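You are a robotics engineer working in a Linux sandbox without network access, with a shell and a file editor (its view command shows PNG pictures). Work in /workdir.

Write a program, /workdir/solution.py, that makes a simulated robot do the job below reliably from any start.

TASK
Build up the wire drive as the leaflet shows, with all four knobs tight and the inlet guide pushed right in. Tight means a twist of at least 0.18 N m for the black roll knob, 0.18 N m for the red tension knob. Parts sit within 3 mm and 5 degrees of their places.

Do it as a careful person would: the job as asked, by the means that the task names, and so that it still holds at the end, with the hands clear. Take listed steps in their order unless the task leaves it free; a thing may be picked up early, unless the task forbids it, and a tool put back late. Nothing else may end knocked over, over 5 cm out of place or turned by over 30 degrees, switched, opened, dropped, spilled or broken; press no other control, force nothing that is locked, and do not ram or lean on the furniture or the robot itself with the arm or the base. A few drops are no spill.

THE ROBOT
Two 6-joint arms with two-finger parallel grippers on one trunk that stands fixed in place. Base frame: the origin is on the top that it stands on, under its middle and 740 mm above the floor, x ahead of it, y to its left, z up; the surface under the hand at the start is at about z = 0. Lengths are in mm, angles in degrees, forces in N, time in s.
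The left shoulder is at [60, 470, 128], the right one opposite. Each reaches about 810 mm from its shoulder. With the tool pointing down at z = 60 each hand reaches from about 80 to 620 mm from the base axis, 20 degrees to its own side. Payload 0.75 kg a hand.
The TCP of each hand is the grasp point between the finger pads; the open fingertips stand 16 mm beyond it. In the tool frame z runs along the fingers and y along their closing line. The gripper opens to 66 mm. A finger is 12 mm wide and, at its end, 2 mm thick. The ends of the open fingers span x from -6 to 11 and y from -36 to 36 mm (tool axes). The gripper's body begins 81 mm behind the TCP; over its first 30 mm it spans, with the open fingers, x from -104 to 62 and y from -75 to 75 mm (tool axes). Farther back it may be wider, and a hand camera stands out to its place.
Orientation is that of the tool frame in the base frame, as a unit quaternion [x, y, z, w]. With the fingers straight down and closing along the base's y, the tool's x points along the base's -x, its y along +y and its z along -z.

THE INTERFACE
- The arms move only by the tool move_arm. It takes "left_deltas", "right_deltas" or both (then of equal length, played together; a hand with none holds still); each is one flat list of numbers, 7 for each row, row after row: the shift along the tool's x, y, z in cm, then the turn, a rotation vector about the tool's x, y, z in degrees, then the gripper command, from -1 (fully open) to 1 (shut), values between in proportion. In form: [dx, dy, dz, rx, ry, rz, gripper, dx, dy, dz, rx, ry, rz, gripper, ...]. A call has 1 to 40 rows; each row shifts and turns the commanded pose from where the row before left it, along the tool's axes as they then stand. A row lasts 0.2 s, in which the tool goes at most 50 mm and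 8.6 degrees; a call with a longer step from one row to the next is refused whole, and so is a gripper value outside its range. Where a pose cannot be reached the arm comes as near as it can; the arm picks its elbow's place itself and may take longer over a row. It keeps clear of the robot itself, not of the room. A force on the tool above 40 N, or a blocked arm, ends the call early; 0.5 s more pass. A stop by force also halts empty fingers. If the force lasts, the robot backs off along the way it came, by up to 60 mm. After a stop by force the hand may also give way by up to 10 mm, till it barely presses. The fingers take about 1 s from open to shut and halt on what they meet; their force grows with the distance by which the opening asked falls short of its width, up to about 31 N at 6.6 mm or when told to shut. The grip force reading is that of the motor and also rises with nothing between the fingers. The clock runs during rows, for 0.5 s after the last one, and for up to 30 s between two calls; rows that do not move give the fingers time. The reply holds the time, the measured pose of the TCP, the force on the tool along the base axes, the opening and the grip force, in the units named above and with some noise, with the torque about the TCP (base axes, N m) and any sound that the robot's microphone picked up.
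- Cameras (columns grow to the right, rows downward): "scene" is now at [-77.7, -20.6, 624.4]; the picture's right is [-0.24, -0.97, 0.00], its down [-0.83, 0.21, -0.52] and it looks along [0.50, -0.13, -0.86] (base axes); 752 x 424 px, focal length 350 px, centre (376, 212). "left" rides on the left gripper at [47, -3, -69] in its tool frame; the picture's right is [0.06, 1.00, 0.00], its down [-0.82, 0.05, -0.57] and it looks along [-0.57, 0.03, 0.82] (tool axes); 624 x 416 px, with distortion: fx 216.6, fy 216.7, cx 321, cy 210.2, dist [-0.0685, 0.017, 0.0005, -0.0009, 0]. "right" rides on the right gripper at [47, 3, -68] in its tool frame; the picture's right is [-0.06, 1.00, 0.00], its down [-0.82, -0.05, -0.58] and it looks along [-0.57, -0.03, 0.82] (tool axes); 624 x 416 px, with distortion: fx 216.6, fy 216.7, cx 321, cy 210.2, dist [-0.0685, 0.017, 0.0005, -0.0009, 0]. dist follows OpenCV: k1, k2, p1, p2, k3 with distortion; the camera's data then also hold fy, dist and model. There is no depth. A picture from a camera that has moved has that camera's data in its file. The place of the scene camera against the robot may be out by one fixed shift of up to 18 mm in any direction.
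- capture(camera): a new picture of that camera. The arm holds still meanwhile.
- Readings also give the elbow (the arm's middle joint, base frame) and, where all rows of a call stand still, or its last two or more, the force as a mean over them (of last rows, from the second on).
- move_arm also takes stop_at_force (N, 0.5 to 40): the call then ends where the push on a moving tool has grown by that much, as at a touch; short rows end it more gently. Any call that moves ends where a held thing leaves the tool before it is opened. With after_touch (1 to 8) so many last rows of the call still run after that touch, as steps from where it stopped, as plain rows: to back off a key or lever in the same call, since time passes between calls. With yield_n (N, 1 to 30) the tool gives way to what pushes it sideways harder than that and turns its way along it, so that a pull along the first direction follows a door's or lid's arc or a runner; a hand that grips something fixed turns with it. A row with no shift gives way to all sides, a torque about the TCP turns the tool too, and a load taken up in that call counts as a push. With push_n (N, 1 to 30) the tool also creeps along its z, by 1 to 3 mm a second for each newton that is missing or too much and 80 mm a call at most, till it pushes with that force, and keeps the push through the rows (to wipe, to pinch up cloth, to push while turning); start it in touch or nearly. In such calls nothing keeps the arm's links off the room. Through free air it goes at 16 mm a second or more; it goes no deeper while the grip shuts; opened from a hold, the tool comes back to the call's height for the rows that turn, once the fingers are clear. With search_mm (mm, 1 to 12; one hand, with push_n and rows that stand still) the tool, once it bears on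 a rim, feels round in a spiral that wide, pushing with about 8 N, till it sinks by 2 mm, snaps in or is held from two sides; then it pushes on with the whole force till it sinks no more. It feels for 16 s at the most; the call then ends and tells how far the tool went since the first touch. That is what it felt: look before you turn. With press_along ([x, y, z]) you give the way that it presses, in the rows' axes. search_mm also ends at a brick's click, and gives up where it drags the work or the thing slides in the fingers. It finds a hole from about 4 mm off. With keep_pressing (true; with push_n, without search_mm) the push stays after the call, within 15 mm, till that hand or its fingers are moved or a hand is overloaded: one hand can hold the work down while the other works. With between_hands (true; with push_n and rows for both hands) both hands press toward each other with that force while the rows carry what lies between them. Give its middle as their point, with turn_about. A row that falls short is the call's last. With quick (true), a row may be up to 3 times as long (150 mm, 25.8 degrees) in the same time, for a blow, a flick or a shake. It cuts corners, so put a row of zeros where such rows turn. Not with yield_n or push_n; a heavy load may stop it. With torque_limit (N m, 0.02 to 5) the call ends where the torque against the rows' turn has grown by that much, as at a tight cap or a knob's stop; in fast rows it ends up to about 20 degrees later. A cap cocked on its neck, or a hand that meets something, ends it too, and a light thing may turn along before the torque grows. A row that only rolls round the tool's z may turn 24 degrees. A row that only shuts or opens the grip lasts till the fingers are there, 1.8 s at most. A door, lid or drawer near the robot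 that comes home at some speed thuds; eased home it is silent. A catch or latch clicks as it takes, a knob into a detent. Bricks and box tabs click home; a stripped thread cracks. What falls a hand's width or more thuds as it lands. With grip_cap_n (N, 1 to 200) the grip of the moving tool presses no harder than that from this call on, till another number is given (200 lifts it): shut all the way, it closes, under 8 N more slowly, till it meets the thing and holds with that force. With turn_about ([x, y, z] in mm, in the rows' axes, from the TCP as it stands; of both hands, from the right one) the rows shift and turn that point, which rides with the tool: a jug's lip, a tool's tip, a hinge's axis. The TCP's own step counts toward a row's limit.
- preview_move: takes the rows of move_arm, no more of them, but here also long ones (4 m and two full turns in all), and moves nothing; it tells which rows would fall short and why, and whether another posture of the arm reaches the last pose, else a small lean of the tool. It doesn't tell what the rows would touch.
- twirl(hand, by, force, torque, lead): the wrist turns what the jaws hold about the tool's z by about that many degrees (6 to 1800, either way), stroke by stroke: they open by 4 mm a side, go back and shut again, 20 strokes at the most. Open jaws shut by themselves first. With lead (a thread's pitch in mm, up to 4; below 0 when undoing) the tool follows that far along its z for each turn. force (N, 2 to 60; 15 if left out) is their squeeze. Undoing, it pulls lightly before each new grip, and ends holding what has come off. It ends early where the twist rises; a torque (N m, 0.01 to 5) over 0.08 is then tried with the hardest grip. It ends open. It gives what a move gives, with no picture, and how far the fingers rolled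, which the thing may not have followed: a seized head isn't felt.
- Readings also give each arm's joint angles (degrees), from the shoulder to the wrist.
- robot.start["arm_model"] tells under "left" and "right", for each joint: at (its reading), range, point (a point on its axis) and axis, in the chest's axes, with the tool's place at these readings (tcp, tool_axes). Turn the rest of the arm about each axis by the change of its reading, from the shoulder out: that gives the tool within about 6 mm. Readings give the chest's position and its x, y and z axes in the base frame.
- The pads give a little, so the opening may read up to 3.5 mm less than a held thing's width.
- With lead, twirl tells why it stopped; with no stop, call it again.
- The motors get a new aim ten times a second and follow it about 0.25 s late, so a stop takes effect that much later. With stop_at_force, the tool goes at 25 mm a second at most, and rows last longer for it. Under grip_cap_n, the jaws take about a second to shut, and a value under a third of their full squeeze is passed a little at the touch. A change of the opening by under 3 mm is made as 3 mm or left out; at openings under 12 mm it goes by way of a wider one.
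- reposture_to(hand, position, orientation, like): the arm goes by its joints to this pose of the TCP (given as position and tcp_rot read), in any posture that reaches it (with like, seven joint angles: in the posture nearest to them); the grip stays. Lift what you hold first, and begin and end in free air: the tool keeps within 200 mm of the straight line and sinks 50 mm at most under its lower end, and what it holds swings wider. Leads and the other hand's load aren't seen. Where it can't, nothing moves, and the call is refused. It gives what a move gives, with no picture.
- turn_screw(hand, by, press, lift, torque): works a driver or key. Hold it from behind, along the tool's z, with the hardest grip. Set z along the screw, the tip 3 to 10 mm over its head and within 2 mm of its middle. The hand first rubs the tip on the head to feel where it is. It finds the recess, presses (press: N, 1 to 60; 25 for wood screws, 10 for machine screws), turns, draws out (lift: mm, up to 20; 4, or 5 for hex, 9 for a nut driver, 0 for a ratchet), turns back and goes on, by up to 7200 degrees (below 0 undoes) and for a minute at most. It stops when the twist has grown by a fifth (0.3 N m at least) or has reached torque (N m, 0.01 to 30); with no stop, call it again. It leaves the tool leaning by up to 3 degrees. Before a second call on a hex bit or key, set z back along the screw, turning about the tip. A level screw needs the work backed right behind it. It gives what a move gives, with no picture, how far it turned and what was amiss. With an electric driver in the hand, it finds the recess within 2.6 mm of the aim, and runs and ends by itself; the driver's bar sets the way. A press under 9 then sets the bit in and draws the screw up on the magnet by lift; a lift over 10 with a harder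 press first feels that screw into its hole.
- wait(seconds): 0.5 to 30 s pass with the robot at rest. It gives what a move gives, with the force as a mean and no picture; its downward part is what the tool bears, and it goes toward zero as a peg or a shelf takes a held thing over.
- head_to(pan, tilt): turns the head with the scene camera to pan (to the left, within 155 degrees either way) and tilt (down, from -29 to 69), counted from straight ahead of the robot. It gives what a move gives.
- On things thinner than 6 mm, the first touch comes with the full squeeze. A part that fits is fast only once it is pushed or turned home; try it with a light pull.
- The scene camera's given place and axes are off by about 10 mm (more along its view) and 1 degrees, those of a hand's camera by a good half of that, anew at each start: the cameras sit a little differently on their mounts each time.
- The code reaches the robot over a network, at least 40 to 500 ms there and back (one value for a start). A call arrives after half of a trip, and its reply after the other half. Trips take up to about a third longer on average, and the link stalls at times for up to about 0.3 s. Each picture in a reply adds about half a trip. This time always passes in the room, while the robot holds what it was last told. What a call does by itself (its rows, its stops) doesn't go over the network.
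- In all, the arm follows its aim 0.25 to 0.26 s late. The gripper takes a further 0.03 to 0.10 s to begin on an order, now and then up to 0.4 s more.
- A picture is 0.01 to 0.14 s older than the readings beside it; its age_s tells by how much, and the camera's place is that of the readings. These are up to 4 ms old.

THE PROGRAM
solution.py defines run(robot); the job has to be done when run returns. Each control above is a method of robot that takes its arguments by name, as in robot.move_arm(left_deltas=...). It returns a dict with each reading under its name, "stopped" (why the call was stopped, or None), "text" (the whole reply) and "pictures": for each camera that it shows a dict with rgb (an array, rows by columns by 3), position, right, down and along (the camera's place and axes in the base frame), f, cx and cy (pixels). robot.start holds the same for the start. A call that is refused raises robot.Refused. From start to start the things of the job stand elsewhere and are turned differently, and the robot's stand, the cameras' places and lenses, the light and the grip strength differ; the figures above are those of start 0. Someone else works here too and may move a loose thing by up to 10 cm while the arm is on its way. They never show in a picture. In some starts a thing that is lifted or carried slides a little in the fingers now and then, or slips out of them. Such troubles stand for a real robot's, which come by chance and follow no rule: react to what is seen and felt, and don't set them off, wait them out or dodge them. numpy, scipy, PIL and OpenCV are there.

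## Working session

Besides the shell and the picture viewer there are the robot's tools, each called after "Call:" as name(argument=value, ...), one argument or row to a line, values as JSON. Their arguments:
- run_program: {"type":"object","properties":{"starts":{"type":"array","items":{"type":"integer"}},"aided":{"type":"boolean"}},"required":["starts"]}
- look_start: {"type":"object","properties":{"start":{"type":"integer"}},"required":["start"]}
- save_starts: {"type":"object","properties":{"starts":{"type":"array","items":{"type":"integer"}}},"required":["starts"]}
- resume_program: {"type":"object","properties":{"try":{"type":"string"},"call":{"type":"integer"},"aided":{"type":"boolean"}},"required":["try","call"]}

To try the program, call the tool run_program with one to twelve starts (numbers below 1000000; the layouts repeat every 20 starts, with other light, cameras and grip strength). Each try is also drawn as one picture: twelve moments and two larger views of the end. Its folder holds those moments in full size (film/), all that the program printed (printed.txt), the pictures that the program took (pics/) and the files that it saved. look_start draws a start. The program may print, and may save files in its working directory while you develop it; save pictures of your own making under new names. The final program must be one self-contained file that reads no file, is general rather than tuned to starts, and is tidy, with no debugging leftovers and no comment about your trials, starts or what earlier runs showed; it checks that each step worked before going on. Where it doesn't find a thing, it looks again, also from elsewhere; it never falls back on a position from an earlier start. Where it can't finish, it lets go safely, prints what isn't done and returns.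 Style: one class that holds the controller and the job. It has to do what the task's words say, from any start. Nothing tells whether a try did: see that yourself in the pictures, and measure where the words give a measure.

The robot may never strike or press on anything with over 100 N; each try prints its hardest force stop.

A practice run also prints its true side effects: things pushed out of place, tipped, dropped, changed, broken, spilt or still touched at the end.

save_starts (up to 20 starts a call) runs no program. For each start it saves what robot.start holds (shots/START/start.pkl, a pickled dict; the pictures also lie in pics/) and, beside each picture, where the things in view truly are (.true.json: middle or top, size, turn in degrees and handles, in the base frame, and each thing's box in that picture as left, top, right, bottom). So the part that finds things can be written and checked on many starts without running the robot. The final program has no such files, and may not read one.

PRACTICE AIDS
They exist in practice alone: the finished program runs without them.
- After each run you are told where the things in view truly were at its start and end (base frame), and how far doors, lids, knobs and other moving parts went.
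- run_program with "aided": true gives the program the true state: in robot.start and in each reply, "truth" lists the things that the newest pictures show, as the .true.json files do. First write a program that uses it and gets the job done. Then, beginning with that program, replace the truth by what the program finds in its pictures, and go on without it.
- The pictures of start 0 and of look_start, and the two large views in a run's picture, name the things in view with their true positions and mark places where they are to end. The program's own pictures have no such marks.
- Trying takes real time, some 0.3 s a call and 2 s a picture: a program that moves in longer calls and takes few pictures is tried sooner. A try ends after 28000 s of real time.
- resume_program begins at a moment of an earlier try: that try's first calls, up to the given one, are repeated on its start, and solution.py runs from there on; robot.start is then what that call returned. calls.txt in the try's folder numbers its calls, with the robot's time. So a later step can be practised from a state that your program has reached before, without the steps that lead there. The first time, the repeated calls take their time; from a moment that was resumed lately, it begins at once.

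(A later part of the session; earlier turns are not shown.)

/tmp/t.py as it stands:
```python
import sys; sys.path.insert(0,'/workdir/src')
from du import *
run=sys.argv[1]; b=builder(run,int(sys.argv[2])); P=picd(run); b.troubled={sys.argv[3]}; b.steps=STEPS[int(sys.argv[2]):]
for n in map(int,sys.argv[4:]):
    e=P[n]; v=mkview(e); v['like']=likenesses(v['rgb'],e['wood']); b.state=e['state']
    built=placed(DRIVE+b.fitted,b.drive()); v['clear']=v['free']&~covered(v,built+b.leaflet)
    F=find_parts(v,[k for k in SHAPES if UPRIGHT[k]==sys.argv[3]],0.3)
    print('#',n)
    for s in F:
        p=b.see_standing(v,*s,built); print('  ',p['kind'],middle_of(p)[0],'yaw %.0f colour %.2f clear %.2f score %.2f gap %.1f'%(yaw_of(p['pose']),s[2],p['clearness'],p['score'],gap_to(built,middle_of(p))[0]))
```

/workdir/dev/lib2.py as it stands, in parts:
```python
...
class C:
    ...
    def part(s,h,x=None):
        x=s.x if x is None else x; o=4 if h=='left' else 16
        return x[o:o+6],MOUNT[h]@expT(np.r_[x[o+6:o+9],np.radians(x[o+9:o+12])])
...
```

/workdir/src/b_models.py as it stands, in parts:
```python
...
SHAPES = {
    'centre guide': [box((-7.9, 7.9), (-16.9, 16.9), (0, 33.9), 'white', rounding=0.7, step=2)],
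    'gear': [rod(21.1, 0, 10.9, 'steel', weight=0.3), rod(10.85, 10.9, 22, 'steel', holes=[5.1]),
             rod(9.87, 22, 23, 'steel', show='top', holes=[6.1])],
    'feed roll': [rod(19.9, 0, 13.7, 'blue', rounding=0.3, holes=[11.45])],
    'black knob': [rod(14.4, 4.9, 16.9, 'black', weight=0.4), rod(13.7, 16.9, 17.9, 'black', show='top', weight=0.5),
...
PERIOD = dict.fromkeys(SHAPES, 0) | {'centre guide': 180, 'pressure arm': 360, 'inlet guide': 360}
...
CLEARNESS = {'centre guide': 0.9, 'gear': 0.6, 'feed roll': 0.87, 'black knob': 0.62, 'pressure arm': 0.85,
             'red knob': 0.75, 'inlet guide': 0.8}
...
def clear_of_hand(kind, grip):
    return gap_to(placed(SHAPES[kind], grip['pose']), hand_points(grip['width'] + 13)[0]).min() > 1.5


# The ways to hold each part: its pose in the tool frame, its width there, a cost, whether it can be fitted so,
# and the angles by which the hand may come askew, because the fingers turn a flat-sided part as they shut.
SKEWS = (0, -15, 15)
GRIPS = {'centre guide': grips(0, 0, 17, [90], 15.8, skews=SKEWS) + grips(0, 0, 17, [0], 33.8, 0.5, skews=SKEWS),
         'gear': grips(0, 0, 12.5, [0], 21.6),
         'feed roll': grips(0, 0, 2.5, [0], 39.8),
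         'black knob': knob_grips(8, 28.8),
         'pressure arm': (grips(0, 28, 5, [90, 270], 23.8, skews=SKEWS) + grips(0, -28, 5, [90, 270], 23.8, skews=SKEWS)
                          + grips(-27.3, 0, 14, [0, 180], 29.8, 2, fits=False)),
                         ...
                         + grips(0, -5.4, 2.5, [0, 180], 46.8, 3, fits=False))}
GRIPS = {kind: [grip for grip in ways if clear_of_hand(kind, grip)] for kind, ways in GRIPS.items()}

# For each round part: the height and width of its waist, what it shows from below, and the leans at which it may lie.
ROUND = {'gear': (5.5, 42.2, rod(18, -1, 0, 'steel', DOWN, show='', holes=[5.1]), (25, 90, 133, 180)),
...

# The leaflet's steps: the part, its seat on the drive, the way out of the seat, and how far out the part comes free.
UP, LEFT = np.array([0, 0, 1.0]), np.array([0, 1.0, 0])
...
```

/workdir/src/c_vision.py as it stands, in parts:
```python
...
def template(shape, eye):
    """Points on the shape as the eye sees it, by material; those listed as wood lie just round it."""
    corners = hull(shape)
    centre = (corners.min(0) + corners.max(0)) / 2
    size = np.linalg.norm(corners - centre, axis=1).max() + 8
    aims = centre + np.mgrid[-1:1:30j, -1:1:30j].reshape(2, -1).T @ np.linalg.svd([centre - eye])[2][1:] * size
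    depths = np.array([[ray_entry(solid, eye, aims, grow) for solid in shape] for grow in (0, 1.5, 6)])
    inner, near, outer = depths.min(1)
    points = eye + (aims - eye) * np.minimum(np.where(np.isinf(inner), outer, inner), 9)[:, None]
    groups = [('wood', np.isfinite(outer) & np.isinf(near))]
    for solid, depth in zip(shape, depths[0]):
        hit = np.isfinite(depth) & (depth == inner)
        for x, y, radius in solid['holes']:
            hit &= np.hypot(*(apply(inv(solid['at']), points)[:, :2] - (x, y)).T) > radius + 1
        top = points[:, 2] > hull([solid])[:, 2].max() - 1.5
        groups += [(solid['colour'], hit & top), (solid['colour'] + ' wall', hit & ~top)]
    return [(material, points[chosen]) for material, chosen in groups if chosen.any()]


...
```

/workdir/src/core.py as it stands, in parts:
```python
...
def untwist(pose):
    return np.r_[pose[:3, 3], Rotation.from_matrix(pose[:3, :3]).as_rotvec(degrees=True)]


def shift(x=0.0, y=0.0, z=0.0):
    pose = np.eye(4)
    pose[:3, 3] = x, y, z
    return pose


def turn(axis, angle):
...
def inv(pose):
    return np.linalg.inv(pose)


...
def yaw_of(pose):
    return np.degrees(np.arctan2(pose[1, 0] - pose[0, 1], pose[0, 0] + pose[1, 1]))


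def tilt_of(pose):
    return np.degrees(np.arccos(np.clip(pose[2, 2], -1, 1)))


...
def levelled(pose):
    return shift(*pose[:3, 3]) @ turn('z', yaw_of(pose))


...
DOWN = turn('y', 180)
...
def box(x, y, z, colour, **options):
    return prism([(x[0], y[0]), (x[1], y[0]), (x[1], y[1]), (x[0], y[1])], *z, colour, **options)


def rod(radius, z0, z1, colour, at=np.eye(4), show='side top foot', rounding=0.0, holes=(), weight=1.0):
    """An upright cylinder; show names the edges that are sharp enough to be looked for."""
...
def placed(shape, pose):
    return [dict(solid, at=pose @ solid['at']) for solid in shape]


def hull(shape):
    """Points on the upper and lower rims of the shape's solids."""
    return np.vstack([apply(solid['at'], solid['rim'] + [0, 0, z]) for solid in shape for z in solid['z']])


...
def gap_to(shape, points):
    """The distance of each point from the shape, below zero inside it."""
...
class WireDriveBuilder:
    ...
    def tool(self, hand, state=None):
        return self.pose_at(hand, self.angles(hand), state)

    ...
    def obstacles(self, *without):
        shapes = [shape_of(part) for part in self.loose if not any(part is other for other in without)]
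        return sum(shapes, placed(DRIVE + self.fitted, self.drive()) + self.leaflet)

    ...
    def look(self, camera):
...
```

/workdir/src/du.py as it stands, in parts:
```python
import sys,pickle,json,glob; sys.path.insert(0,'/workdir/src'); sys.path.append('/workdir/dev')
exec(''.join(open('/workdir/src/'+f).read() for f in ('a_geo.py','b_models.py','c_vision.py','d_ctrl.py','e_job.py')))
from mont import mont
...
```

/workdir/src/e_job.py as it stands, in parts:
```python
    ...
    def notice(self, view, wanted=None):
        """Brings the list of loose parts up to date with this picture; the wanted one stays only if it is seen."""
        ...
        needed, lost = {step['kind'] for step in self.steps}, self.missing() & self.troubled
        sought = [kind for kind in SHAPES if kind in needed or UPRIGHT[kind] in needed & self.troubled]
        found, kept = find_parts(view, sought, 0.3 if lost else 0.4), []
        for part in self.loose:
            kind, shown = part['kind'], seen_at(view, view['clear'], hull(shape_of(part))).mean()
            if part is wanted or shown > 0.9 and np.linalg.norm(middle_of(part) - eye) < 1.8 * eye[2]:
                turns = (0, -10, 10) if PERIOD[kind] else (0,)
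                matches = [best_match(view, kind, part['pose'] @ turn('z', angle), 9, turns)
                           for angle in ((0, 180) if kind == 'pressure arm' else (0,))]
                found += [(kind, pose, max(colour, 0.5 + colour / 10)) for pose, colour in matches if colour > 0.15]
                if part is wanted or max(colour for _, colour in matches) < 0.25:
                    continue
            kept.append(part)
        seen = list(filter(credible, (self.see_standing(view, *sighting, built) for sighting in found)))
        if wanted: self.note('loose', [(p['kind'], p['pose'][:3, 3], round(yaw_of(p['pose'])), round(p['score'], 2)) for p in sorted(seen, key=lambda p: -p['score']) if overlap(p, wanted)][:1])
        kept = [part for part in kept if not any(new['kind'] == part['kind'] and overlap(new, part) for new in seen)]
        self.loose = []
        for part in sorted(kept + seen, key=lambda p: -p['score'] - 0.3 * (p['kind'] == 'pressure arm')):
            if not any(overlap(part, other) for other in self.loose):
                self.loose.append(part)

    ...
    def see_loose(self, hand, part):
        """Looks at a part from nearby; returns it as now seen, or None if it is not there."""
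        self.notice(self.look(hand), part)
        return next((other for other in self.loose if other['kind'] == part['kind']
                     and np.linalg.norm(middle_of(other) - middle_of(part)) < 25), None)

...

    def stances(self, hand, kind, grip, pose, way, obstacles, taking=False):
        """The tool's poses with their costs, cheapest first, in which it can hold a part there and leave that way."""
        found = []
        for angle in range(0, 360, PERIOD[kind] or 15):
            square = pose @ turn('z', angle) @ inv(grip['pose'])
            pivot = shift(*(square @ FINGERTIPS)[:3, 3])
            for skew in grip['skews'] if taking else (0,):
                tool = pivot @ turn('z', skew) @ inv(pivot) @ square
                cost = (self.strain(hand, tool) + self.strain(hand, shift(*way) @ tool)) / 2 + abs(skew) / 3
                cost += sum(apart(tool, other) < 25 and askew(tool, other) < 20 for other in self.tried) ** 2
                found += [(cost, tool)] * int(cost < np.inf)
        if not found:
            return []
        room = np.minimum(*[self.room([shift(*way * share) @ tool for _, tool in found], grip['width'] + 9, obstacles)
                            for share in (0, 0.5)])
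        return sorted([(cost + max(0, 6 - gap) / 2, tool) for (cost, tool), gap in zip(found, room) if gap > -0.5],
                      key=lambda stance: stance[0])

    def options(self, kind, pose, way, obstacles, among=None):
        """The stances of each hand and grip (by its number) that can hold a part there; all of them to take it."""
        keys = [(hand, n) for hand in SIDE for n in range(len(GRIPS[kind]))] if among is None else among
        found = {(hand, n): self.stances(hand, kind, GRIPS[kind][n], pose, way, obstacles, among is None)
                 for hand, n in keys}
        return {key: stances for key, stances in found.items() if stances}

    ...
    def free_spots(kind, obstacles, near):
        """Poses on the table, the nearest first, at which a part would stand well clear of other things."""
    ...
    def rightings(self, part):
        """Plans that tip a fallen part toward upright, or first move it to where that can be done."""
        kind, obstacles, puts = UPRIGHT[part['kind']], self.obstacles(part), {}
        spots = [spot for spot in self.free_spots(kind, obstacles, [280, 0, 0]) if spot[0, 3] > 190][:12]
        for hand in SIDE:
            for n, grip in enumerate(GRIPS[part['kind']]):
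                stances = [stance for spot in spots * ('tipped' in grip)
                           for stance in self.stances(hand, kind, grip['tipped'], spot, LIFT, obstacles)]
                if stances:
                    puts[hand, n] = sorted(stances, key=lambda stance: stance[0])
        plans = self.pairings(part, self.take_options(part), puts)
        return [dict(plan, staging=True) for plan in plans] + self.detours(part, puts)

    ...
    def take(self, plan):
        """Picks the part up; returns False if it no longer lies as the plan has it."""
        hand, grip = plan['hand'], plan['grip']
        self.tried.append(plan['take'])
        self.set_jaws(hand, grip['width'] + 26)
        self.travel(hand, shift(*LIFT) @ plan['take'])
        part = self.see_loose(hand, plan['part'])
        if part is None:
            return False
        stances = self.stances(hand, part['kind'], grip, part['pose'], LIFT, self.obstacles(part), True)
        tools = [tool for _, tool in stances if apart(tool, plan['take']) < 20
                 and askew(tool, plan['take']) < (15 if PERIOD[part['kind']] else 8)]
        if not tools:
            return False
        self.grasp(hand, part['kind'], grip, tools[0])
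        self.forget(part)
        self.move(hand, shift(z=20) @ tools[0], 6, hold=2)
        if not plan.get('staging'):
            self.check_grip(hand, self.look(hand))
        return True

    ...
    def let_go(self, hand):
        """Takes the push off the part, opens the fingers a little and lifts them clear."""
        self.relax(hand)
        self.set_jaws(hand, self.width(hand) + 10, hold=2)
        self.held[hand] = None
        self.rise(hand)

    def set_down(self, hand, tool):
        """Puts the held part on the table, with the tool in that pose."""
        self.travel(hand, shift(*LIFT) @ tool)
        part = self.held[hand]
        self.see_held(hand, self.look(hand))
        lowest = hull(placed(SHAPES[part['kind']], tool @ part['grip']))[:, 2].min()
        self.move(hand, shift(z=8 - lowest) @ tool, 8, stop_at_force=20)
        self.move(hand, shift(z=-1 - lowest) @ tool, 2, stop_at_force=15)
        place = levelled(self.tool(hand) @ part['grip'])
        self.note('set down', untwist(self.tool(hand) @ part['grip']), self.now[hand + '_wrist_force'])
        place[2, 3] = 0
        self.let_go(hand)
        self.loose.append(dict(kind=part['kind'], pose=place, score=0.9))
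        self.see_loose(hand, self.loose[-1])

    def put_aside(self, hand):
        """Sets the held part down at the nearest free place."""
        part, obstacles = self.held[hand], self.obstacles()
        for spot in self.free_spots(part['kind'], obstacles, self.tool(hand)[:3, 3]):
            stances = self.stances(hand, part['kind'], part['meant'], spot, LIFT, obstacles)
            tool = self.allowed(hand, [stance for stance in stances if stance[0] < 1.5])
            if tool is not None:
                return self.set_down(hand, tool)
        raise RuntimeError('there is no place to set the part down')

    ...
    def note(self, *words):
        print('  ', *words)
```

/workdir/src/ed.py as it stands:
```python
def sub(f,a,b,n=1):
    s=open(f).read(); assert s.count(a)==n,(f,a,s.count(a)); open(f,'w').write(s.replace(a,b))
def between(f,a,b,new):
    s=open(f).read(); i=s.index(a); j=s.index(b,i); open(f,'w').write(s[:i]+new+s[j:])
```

View /workdir/v/a.png

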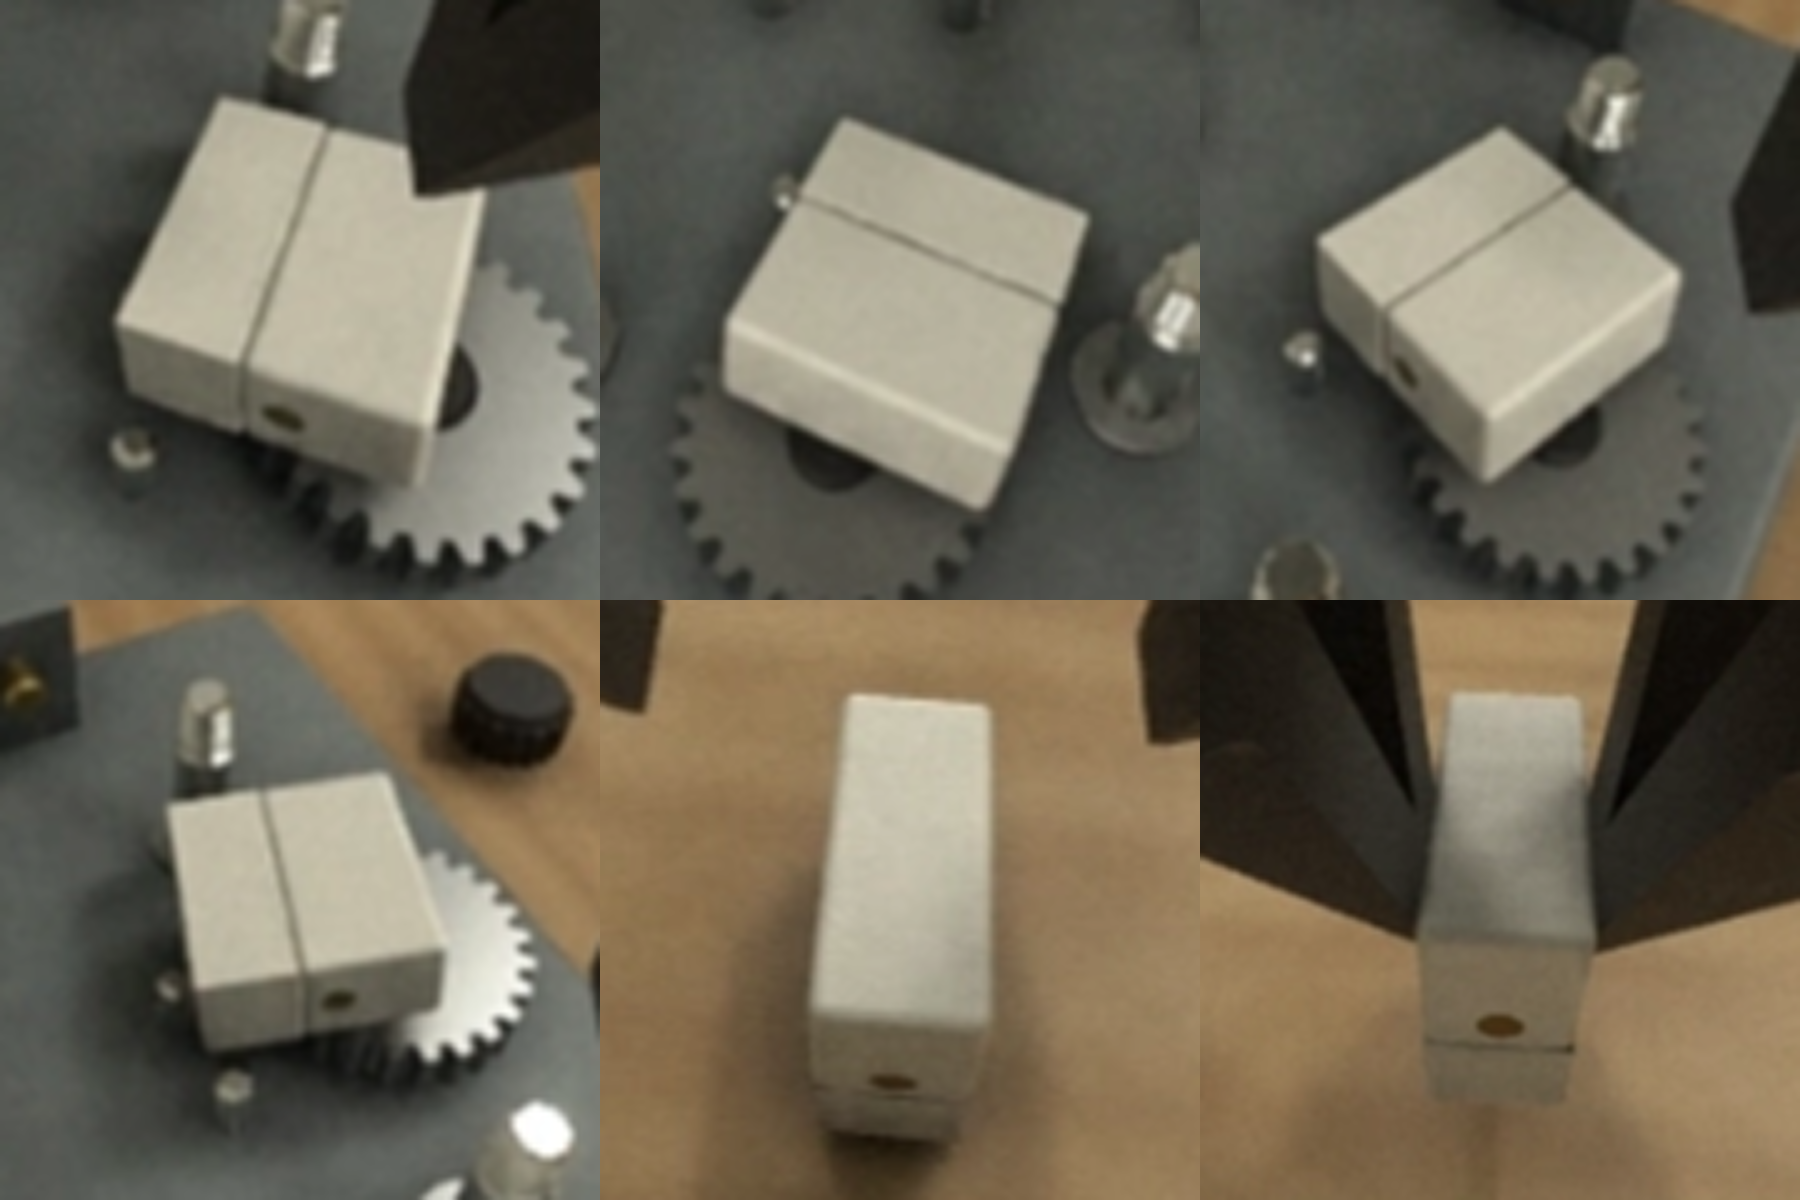

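```bash
cd /workdir/src; python - <<'E'
from ed import *
between('b_models.py','# For each round part: the height','# The leaflet\'s steps','''# How a part may lie after a fall: the point and width at which it is then gripped, what it shows from below,
# the heading of the axis about which it has toppled, and the leans at which it comes to rest.
WASHER = rod(9.1, -2, 0.1, 'brass', DOWN, holes=[4.3], show='top')
ARM_UNDERSIDE = [rod(4.3, -1, 0, 'light', shift(0, y) @ DOWN, show='', holes=[4.2]) for y in (23, -23)]
FALLS = [('centre guide', (0, 0, 17), 33.8, [], 0, (90, 180)),
         ('centre guide', (0, 0, 17), 15.8, [], 90, (90,)),
         ('gear', (0, 0, 5.5), 42.2, [rod(18, -1, 0, 'steel', DOWN, show='', holes=[5.1])], 0, (25, 90, 133, 180)),
         ('feed roll', (0, 0, 6.9), 39.8, [rod(19, -1, 0, 'blue', DOWN, show='', holes=[11.45])], 0, (25, 90)),
         ('black knob', (0, 0, 11), 28.8, [WASHER], 0, (42, 90, 140, 180)),
         ('pressure arm', (-27.3, 0, 18), 29.8, ARM_UNDERSIDE, 0, (90, 171)),
         ('red knob', (0, 0, 14.5), 26, [WASHER], 0, (90, 139, 180))]
UPRIGHT = {kind: kind for kind in SHAPES}
RIGHTING = 78  # How far a hand can tip a part between taking it off the table and setting it down.


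def add_fallen(kind, waist, width, underside, axis, lean):
    """Makes a kind of its own of a way in which a part may lie, with grips to move it and to tip it back."""
    name, angle = '%s leaning by %d about %d' % (kind, lean, axis), min(lean, RIGHTING)
    shape = placed(SHAPES[kind] + underside, turn('y', lean) @ turn('z', axis) @ inv(shift(*waist)))
    before, after = (-hull(placed(shape, turn('y', -tipped)))[:, 2].min() for tipped in (0, angle))
    UPRIGHT[name], SHAPES[name], CLEARNESS[name] = kind, placed(shape, shift(z=before)), CLEARNESS[kind]
    PERIOD[name], GRIPS[name] = PERIOD[kind] if lean == 180 else 360, []
    tipping = [(0, 0.42 * angle), (0, 0.51 * angle), (180, -0.49 * angle), (180, -0.58 * angle)]
    for heading, pitch in tipping + [(0, -36), (0, -8), (180, -8), (180, 28)]:
        pose = shift(3.4, 0, 11.5) @ inv(shift(z=max(before, 9.5)) @ turn('z', heading) @ turn('y', pitch) @ DOWN)
        grip = dict(pose=pose, width=width, cost=0, fits=False, skews=(0, -10, 10), spin=PERIOD[name] or 15)
        if (heading, pitch) in tipping:
            grip['tipped'] = dict(grip, pose=pose @ shift(z=before) @ turn('y', angle) @ shift(z=-after), spin=15)
        GRIPS[name] += [grip] * int(clear_of_hand(name, grip))


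for *fall, leans in FALLS:
    for lean in leans:
        add_fallen(*fall, lean)

''')
sub('b_models.py','''GRIPS = {kind: [grip for grip in ways if clear_of_hand(kind, grip)] for kind, ways in GRIPS.items()}''',
'''GRIPS = {kind: [dict(grip, spin=PERIOD[kind] or 15) for grip in ways if clear_of_hand(kind, grip)]
         for kind, ways in GRIPS.items()}''')
sub('b_models.py','''# and the angles by which the hand may come askew, because the fingers turn a flat-sided part as they shut.''',
'''# the angles by which the hand may come askew, because the fingers turn a flat-sided part as they shut,
# and the step in which the grip can be spun round the part.''')
sub('b_models.py','''(0, 33.9), 'white', rounding=0.7, step=2)],''','''(0, 33.9), 'white', rounding=0.7, step=2),
                     box((-7.9, 7.9), (-16.9, 16.9), (13.6, 14.4), 'white', weights=(0.6, 0.6))],''')
sub('e_job.py','''def stances(self, hand, kind, grip, pose''','''def stances(self, hand, grip, pose''')
sub('e_job.py','''range(0, 360, PERIOD[kind] or 15)''','''range(0, 360, grip['spin'])''')
sub('e_job.py','''        found = {(hand, n): self.stances(hand, kind, GRIPS[kind][n], pose, way, obstacles, among is None)
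                 for hand, n in keys}''','''        found = {(hand, n): self.stances(hand, GRIPS[kind][n], pose, way, obstacles, among is None) for hand, n in keys}''')
sub('e_job.py','''self.stances(hand, kind, grip['tipped']''','''self.stances(hand, grip['tipped']''')
sub('e_job.py','''self.stances(hand, part['kind'], grip, part''','''self.stances(hand, grip, part''')
sub('e_job.py','''self.stances(hand, part['kind'], part['meant']''','''self.stances(hand, part['meant']''')
sub('e_job.py','''        kind, obstacles, puts = UPRIGHT[part['kind']], self.obstacles(part), {}
        spots = [spot for spot in self.free_spots(kind, obstacles, [280, 0, 0]) if spot[0, 3] > 190][:12]
''','''        obstacles, puts = self.obstacles(part), {}
        spots = self.free_spots(part['kind'], obstacles, [280, 0, 0])
        spots = [spot for spot in spots if spot[0, 3] > 190 and yaw_of(spot) == 0][:12]
''')
sub('e_job.py','''((0, 180) if kind == 'pressure arm' else (0,))''','''((0, 180) if PERIOD[kind] == 360 else (0,))''') if 0 else None
sub('e_job.py','''0.3 * (p['kind'] == 'pressure arm')''','''0.3 * (UPRIGHT[p['kind']] == 'pressure arm')''')
sub('e_job.py','''        place = levelled(self.tool(hand) @ part['grip'])
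        self.note('set down', untwist(self.tool(hand) @ part['grip']), self.now[hand + '_wrist_force'])
        place[2, 3] = 0
        self.let_go(hand)
        self.loose.append(dict(kind=part['kind'], pose=place, score=0.9))
        self.see_loose(hand, self.loose[-1])
''','''        place = self.tool(hand) @ part['grip']
        self.note('set down', untwist(self.tool(hand) @ part['grip']), self.now[hand + '_wrist_force'])
        self.let_go(hand)
        if tilt_of(place) > 45:  # A part that has been tipped lies in a new way.
            return self.notice(self.look(hand))
        self.loose.append(dict(kind=part['kind'], pose=shift(z=-place[2, 3]) @ levelled(place), score=0.9))
        self.see_loose(hand, self.loose[-1])
''')
sub('c_vision.py','''        top = points[:, 2] > hull([solid])[:, 2].max() - 1.5
''','''        top = gap_to([solid], points + 3 * UP) > 1.5
''')
E
python - <<'E'
from du import *
for k in GRIPS: print(k,len(GRIPS[k]),sum('tipped' in g for g in GRIPS[k]),PERIOD[k],hull(SHAPES[k]).min(0),hull(SHAPES[k]).max(0))
E
cat lay.py; sed -i "s/^run=sys.argv\[1\]; b=builder(run,int(sys.argv\[2\]));/run=sys.argv[1]; b=builder(run,int(sys.argv[2]));/" /tmp/t.py; python /tmp/t.py 033_start171 8 'pressure arm' 107 108 109 112 113 102 105
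```

```text
centre guide 16 0 180 [ -7.9 -16.9   0. ] [ 7.9 16.9 33.9]
gear 8 0 0 [-21.1 -21.1   0. ] [21.1 21.1 23. ]
feed roll 8 0 0 [-19.9 -19.9   0. ] [19.9 19.9 13.7]
black knob 9 0 0 [-14.4 -14.4   0. ] [14.4 14.4 20. ]
pressure arm 33 0 360 [-42.2 -33.9   0. ] [11.9 33.9 27.5]
red knob 9 0 0 [-13. -13.   0.] [13. 13. 28.]
inlet guide 32 0 360 [ -9.15 -28.8    0.08] [ 9.15 18.   15.92]
centre guide leaning by 90 about 0 8 4 360 [-17.  -16.9   0. ] [16.9 16.9 15.8]
centre guide leaning by 180 about 0 8 4 180 [ -7.9 -16.9   0. ] [ 7.9 16.9 33.9]
centre guide leaning by 90 about 90 8 4 360 [-17.   -7.9   0. ] [16.9  7.9 33.8]
gear leaning by 25 about 0 8 4 360 [-21.45 -21.1   -0.  ] [21.41 21.1  33.93]
gear leaning by 90 about 0 8 4 360 [ -5.5 -21.1   0. ] [17.5 21.1 42.2]
gear leaning by 133 about 0 8 4 360 [-18.41 -21.1    0.  ] [19.53 21.1  38.37]
gear leaning by 180 about 0 8 4 0 [-21.1 -21.1   0. ] [21.1 21.1 23. ]
feed roll leaning by 25 about 0 8 4 360 [-20.95 -19.9    0.  ] [20.91 19.9  29.24]
feed roll leaning by 90 about 0 8 4 360 [ -6.9 -19.9   0. ] [ 6.8 19.9 39.8]
black knob leaning by 42 about 0 8 4 360 [-14.78 -14.4    0.  ] [15.13 14.4  29.22]
black knob leaning by 90 about 0 8 4 360 [-11.1 -14.4   0. ] [ 9.  14.4 28.8]
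black knob leaning by 140 about 0 8 4 360 [-14.95 -14.4    0.  ] [15.17 14.4  29.12]
black knob leaning by 180 about 0 8 4 0 [-14.4 -14.4   0. ] [14.4 14.4 20.1]
pressure arm leaning by 90 about 0 8 4 360 [-18.  -33.9   0. ] [ 9.5 33.9 54.1]
pressure arm leaning by 171 about 0 6 4 360 [-41.53 -33.9    0.  ] [15.92 33.9  29.55]
red knob leaning by 90 about 0 8 4 360 [-14.6 -13.    0. ] [13.5 13.  26. ]
red knob leaning by 139 about 0 8 4 360 [-16.45 -13.     0.  ] [17.23 13.   34.46]
red knob leaning by 180 about 0 8 4 0 [-13. -13.   0.] [13.  13.  28.1]
from du import *
import time
class R: start={}
class B(WireDriveBuilder):
    def allowed(s,h,st): return st[0][1] if st else None
def layout(s):
    b=B(R); v,_=shot(s,'scene'); v['like']=likenesses(v['rgb'],wood_tone(v)); D=find_drive(v)[0]; b.state[:4]=D[0,3]+2,D[1,3],0,0; b.leaflet=placed(LEAFLET,find_leaflet(v)[0]); b.sc=find_drive(v)[1],find_leaflet(v)[1]
    for c in ('scene','left','right'):
        for k in (s,s+20,s+40):
            for t in json.load(open(f'/workdir/shots/{k}/pics/000_{c}.true.json'))['things']:
                if t['name'] in KIND:
                    p=dict(kind=truepose(t)[0],pose=truepose(t)[1],score=.8)
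                    if not any(overlap(p,o) for o in b.loose): b.loose.append(p)
    return b
if __name__=='__main__':
  for s in ([int(x) for x in sys.argv[1:]] or range(20)):
    b=layout(s); out=[]; t0=time.time(); n=len(b.loose)
    for st in STEPS:
        o=''
        for k in range(5):
            p=b.choose(st)
            if p is None: o+='NONE'; break
            o+=('['+p['part']['kind']+']' if p['part']['kind']!=st['kind'] else '')+'%s%.0f'%(p['hand'][0],p['cost'])+('/%.0f'%tilt_of(p['take']@DOWN) if tilt_of(p['take']@DOWN)>20 else '')+('*' if p['grip']['width'] in (29.8,46.8) else ''); b.forget(p['part'])
            if not p.get('staging'): break
            o+='>'; b.loose.append(dict(p['part'],pose=p['put']@p['grip']['pose']))
        out.append(o); b.fitted+=placed(SHAPES[st['kind']],st['seat']); b.steps.pop(0)
    print(s,b.state[:2].round(),np.round(b.sc,2),n,' '.join(out),'%.0fs'%(time.time()-t0),[(p['kind'],p['pose'][:2,3].round()) for p in b.loose],flush=True)
# 107
   pressure arm [ 58.75 -60.72  14.69] yaw 1 colour 0.42 clear 0.37 score 0.16 gap 213.9
   pressure arm [ 72.26 -53.51  14.66] yaw -117 colour 0.56 clear 0.82 score 0.46 gap 200.6
   pressure arm [ 766.48 -304.43   14.63] yaw -2 colour 0.34 clear 0.14 score 0.05 gap 363.5
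   pressure arm [ 765.78 -308.46   14.71] yaw -19 colour 0.34 clear 0.06 score 0.02 gap 362.9
   pressure arm leaning by 90 about 0 [36.87 25.57 25.49] yaw -149 colour 0.31 clear 0.30 score 0.09 gap 235.8
   pressure arm leaning by 90 about 0 [ 77.53 -63.12  25.16] yaw 6 colour 0.45 clear 0.43 score 0.19 gap 194.2
   pressure arm leaning by 90 about 0 [ 64.13 -68.91  23.81] yaw -117 colour 0.47 clear 0.73 score 0.34 gap 207.6
   pressure arm leaning by 90 about 0 [ 770.87 -284.87   25.19] yaw 20 colour 0.36 clear 0.37 score 0.13 gap 367.2
   pressure arm leaning by 90 about 0 [ 779.44 -288.08   25.73] yaw 1 colour 0.36 clear 0.39 score 0.14 gap 375.8
   pressure arm leaning by 90 about 0 [776.11 264.24  24.7 ] yaw 19 colour 0.33 clear 0.31 score 0.10 gap 366.5
   pressure arm leaning by 90 about 0 [763.59 267.7   25.71] yaw -20 colour 0.34 clear 0.32 score 0.11 gap 353.9
   pressure arm leaning by 171 about 0 [-75.63 512.8   15.6 ] yaw 149 colour 0.30 clear 0.05 score 0.02 gap 406.3
   pressure arm leaning by 171 about 0 [ 69.62 -57.42  15.48] yaw 63 colour 0.76 clear 0.88 score 0.67 gap 203.1
   pressure arm leaning by 171 about 0 [ 74.33 -69.79  14.83] yaw -42 colour 0.59 clear 0.45 score 0.26 gap 198.3
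   pressure arm leaning by 171 about 0 [ 761.57 -382.1    15.22] yaw 166 colour 0.33 clear 0.23 score 0.07 gap 359.4
   pressure arm leaning by 171 about 0 [ 764.88 -383.44   16.08] yaw 179 colour 0.34 clear 0.38 score 0.13 gap 362.7
   pressure arm leaning by 171 about 0 [ 778.3  -304.35   16.  ] yaw 145 colour 0.39 clear 0.13 score 0.05 gap 375.2
   pressure arm leaning by 171 about 0 [ 772.43 -304.95   15.52] yaw 165 colour 0.36 clear 0.27 score 0.10 gap 369.4
   pressure arm leaning by 171 about 0 [759.25 298.11  15.45] yaw 160 colour 0.37 clear 0.21 score 0.08 gap 349.8
   pressure arm leaning by 171 about 0 [755.78 296.42  15.67] yaw 179 colour 0.37 clear 0.27 score 0.10 gap 346.3
   pressure arm leaning by 171 about 0 [776.22 434.65  17.29] yaw 2 colour 0.32 clear 0.33 score 0.11 gap 365.1
   pressure arm leaning by 171 about 0 [751.04 399.56  16.45] yaw 180 colour 0.33 clear 0.27 score 0.09 gap 340.4
   pressure arm leaning by 171 about 0 [754.41 499.13  14.24] yaw 112 colour 0.30 clear 0.24 score 0.07 gap 400.1
   pressure arm leaning by 171 about 0 [748.81 498.49  15.21] yaw 170 colour 0.31 clear 0.25 score 0.08 gap 394.5
   pressure arm leaning by 171 about 0 [758.34 549.19  15.18] yaw 152 colour 0.32 clear 0.32 score 0.10 gap 440.3
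   pressure arm leaning by 171 about 0 [749.86 549.07  15.18] yaw 169 colour 0.31 clear 0.29 score 0.09 gap 440.1
# 108
   pressure arm [ 45.1  -57.76  14.76] yaw -13 colour 0.34 clear 0.23 score 0.08 gap 227.5
   pressure arm [ 48.06 -56.84  14.77] yaw -19 colour 0.34 clear 0.19 score 0.07 gap 224.6
   pressure arm leaning by 90 about 0 [-63.43 -75.65  25.64] yaw 166 colour 0.32 clear 0.05 score 0.02 gap 334.8
   pressure arm leaning by 90 about 0 [-54.71 -76.14  25.7 ] yaw -129 colour 0.33 clear 0.07 score 0.02 gap 326.1
   pressure arm leaning by 90 about 0 [ 48.05 -61.99  25.69] yaw 53 colour 0.33 clear 0.23 score 0.08 gap 223.6
   pressure arm leaning by 90 about 0 [ 77.75 -66.16  24.96] yaw -178 colour 0.32 clear 0.13 score 0.04 gap 194.0
# 109
   pressure arm [ 33.29 -14.58  14.73] yaw 141 colour 0.41 clear 0.14 score 0.06 gap 239.7
   pressure arm [ 46.55 -37.13  14.67] yaw -52 colour 0.35 clear 0.13 score 0.05 gap 226.3
   pressure arm [ 77.16 -75.14  14.89] yaw 148 colour 0.40 clear 0.19 score 0.08 gap 195.5
   pressure arm [ 69.23 -54.72  14.75] yaw -117 colour 0.51 clear 0.62 score 0.32 gap 203.6
   pressure arm leaning by 90 about 0 [ -74.62 -169.63   25.44] yaw 174 colour 0.43 clear 0.07 score 0.03 gap 345.0
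   pressure arm leaning by 90 about 0 [ -75.04 -177.53   25.06] yaw 174 colour 0.43 clear 0.03 score 0.01 gap 345.4
   pressure arm leaning by 90 about 0 [ 22.84 -19.86  24.85] yaw 129 colour 0.37 clear 0.12 score 0.04 gap 249.3
   pressure arm leaning by 90 about 0 [ 21.62 -19.22  24.81] yaw -50 colour 0.35 clear 0.11 score 0.04 gap 250.5
   pressure arm leaning by 90 about 0 [ 77.25 -65.17  25.2 ] yaw 9 colour 0.39 clear 0.11 score 0.04 gap 194.5
   pressure arm leaning by 90 about 0 [ 61.08 -70.95  24.53] yaw -115 colour 0.37 clear 0.29 score 0.11 gap 210.6
   pressure arm leaning by 171 about 0 [ 20.59 -16.52  15.47] yaw -13 colour 0.34 clear 0.08 score 0.03 gap 252.3
   pressure arm leaning by 171 about 0 [ 20.59 -16.52  15.47] yaw -13 colour 0.34 clear 0.08 score 0.03 gap 252.3
   pressure arm leaning by 171 about 0 [ 67.16 -58.9   14.06] yaw 63 colour 0.70 clear 1.00 score 0.70 gap 205.7
   pressure arm leaning by 171 about 0 [ 69.3  -73.22  16.27] yaw -37 colour 0.54 clear 0.25 score 0.13 gap 203.1
# 112
   pressure arm [23.49  6.64 14.78] yaw 123 colour 0.40 clear 0.05 score 0.02 gap 249.7
   pressure arm [32.02 17.06 14.71] yaw 178 colour 0.40 clear 0.16 score 0.07 gap 241.4
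   pressure arm [133.17  25.93  14.77] yaw 72 colour 0.46 clear 0.21 score 0.10 gap 141.1
   pressure arm [144.21  58.53  14.62] yaw -106 colour 0.48 clear 0.26 score 0.13 gap 130.7
   pressure arm leaning by 90 about 0 [48.58 16.12 24.46] yaw -150 colour 0.33 clear 0.13 score 0.04 gap 224.0
   pressure arm leaning by 90 about 0 [156.39  52.61  24.82] yaw 146 colour 0.36 clear 0.11 score 0.04 gap 117.0
   pressure arm leaning by 90 about 0 [144.16  36.37  24.99] yaw -176 colour 0.36 clear 0.12 score 0.04 gap 129.0
   pressure arm leaning by 171 about 0 [32.87 14.45 15.89] yaw -8 colour 0.42 clear 0.19 score 0.08 gap 240.4
   pressure arm leaning by 171 about 0 [32.87 14.45 15.89] yaw -8 colour 0.42 clear 0.19 score 0.08 gap 240.4
   pressure arm leaning by 171 about 0 [140.01  53.48  13.74] yaw 92 colour 0.57 clear 0.96 score 0.55 gap 134.9
   pressure arm leaning by 171 about 0 [139.16  49.3   14.75] yaw -143 colour 0.48 clear 0.27 score 0.13 gap 135.5
# 113
   pressure arm [24.52 18.61 14.72] yaw 126 colour 0.34 clear 0.10 score 0.03 gap 248.8
   pressure arm [43.07 -6.37 14.7 ] yaw 168 colour 0.34 clear 0.11 score 0.04 gap 230.1
   pressure arm [132.84  32.03  14.49] yaw 65 colour 0.40 clear 0.15 score 0.06 gap 141.6
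   pressure arm [139.08  58.89  14.51] yaw -89 colour 0.50 clear 0.69 score 0.34 gap 135.7
   pressure arm leaning by 90 about 0 [65.04 -2.19 25.51] yaw -85 colour 0.30 clear 0.12 score 0.03 gap 207.3
   pressure arm leaning by 90 about 0 [156.18  51.25  25.3 ] yaw 171 colour 0.37 clear 0.09 score 0.03 gap 117.1
   pressure arm leaning by 90 about 0 [152.02  48.47  25.37] yaw -168 colour 0.37 clear 0.21 score 0.08 gap 121.2
   pressure arm leaning by 171 about 0 [39.64 -3.2  14.42] yaw -9 colour 0.33 clear 0.12 score 0.04 gap 233.6
   pressure arm leaning by 171 about 0 [28.5  20.34 15.88] yaw -39 colour 0.34 clear 0.23 score 0.08 gap 244.8
   pressure arm leaning by 171 about 0 [140.14  54.59  14.93] yaw 91 colour 0.60 clear 0.99 score 0.59 gap 134.6
   pressure arm leaning by 171 about 0 [137.39  50.1   14.92] yaw -143 colour 0.51 clear 0.34 score 0.17 gap 137.2
# 102
   pressure arm [ -73.4  -138.92   14.75] yaw 39 colour 0.34 clear 0.04 score 0.01 gap 344.7
   pressure arm [ -73.29 -123.56   14.7 ] yaw -40 colour 0.35 clear 0.05 score 0.02 gap 344.8
   pressure arm [  95.36 -174.71   14.4 ] yaw -16 colour 0.54 clear 0.55 score 0.30 gap 176.4
   pressure arm [  94.43 -176.5    13.94] yaw -29 colour 0.80 clear 1.10 score 0.88 gap 177.4
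   pressure arm leaning by 90 about 0 [ 112.41 -184.16   25.45] yaw 150 colour 0.52 clear 0.37 score 0.19 gap 158.2
   pressure arm leaning by 90 about 0 [ 110.96 -185.55   25.11] yaw -29 colour 0.46 clear 0.60 score 0.28 gap 159.6
   pressure arm leaning by 171 about 0 [ -55.99 -127.82   15.41] yaw 4 colour 0.35 clear 0.03 score 0.01 gap 327.4
   pressure arm leaning by 171 about 0 [ -64.65 -133.92   15.53] yaw -61 colour 0.36 clear 0.01 score 0.01 gap 336.0
   pressure arm leaning by 171 about 0 [  98.55 -178.76   13.5 ] yaw 152 colour 0.68 clear 0.89 score 0.61 gap 173.4
   pressure arm leaning by 171 about 0 [ 102.76 -184.97   14.82] yaw -77 colour 0.53 clear 0.33 score 0.17 gap 168.9
# 105
   pressure arm [176.02 -34.79  14.07] yaw 175 colour 0.42 clear 0.54 score 0.23 gap 98.7
   pressure arm [178.73 -41.54  13.51] yaw -135 colour 0.79 clear 1.10 score 0.87 gap 96.2
   pressure arm leaning by 90 about 0 [168.22 -53.97  25.08] yaw 52 colour 0.53 clear 0.21 score 0.11 gap 104.1
   pressure arm leaning by 90 about 0 [165.82 -55.17  25.1 ] yaw -135 colour 0.42 clear 0.28 score 0.12 gap 106.5
   pressure arm leaning by 171 about 0 [175.62 -45.03  13.39] yaw 45 colour 0.60 clear 0.88 score 0.53 gap 99.2
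   pressure arm leaning by 171 about 0 [173.91 -53.1   15.87] yaw -76 colour 0.44 clear 0.07 score 0.03 gap 100.2
```

```bash
cd /workdir/src; ls -la; wc -l a_geo.py b_models.py c_vision.py d_ctrl.py e_job.py; cat mk.sh; ls /workdir; ls /workdir/dev
```

```text
total 448
drwxr-xr-x  2 agent agent  4096 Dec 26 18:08 .
drwxr-xr-x 10 agent agent  4096 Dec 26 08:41 ..
-rw-r--r--  1 agent agent 11409 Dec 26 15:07 a_geo.py
-rw-r--r--  1 agent agent 11666 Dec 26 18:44 b_models.py
-rw-r--r--  1 agent agent 13421 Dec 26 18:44 c_vision.py
-rw-r--r--  1 agent agent  1736 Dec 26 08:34 col.py
-rw-r--r--  1 agent agent 92525 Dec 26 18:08 core.py
-rw-r--r--  1 agent agent 20446 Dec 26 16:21 d_ctrl.py
-rw-r--r--  1 agent agent  3761 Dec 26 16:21 dev.py
-rw-r--r--  1 agent agent  8227 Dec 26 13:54 du.py
-rw-r--r--  1 agent agent  1338 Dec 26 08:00 e2.py
-rw-r--r--  1 agent agent  2031 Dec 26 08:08 e3.py
-rw-r--r--  1 agent agent  2524 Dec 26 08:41 e4.py
-rw-r--r--  1 agent agent   860 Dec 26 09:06 e5.py
-rw-r--r--  1 agent agent    29 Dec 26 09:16 e6.py
-rw-r--r--  1 agent agent 36448 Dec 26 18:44 e_job.py
-rw-r--r--  1 agent agent   226 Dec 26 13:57 ed.py
-rw-r--r--  1 agent agent 18867 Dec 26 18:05 er.py
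-rw-r--r--  1 agent agent   492 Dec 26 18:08 fin.py
-rw-r--r--  1 agent agent 90242 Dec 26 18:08 final.py
-rw-r--r--  1 agent agent  1641 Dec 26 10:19 lay.py
-rwxr-xr-x  1 agent agent   173 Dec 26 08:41 mk.sh
-rw-r--r--  1 agent agent  3328 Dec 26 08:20 pm.py
-rwxr-xr-x  1 agent agent   135 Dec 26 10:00 pr.sh
-rw-r--r--  1 agent agent   477 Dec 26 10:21 res.py
-rw-r--r--  1 agent agent   545 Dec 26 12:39 rx.py
-rwxr-xr-x  1 agent agent   483 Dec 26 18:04 sb.sh
-rw-r--r--  1 agent agent   199 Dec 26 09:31 sh.py
-rw-r--r--  1 agent agent  1465 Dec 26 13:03 t.py
-rw-r--r--  1 agent agent   716 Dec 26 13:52 t10.py
-rw-r--r--  1 agent agent   821 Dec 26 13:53 t11.py
-rw-r--r--  1 agent agent   968 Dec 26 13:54 t12.py
-rw-r--r--  1 agent agent   368 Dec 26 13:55 t13.py
-rw-r--r--  1 agent agent  1497 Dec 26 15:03 t14.py
-rw-r--r--  1 agent agent  1407 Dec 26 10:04 t2.py
-rw-r--r--  1 agent agent   863 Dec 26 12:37 t3.py
-rw-r--r--  1 agent agent   507 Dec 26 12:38 t4.py
-rw-r--r--  1 agent agent   675 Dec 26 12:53 t5.py
-rw-r--r--  1 agent agent  1023 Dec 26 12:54 t6.py
-rw-r--r--  1 agent agent  1483 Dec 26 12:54 t7.py
-rw-r--r--  1 agent agent  1477 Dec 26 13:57 t8.py
-rw-r--r--  1 agent agent  1002 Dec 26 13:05 t9.py
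-rw-r--r--  1 agent agent   516 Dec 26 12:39 x1.txt
  264 a_geo.py
  191 b_models.py
  260 c_vision.py
  370 d_ctrl.py
  655 e_job.py
 1740 total
#!/bin/bash
cd /workdir/src
cat a_geo.py b_models.py c_vision.py d_ctrl.py e_job.py > core.py
( cat core.py dev.py $1 ) > ../solution.py
python -m py_compile ../solution.py
__pycache__
dev
pics
runs
shots
solution.py
src
start0
v
ba0.py
ba1.py
cal0.py
cal1.py
dev2.py
e1.py
e_job_015.py
edge0.py
fin0.py
fin1.py
fin2.py
fr0.py
kin.py
lay.py
lib0.py
lib1.py
lib2.py
mk.sh
mont.py
scene0.py
src_bak_1300
src_bak_1430
src_bak_1510
src_bak_1700
src_bak_1815
t.py
util.py
```

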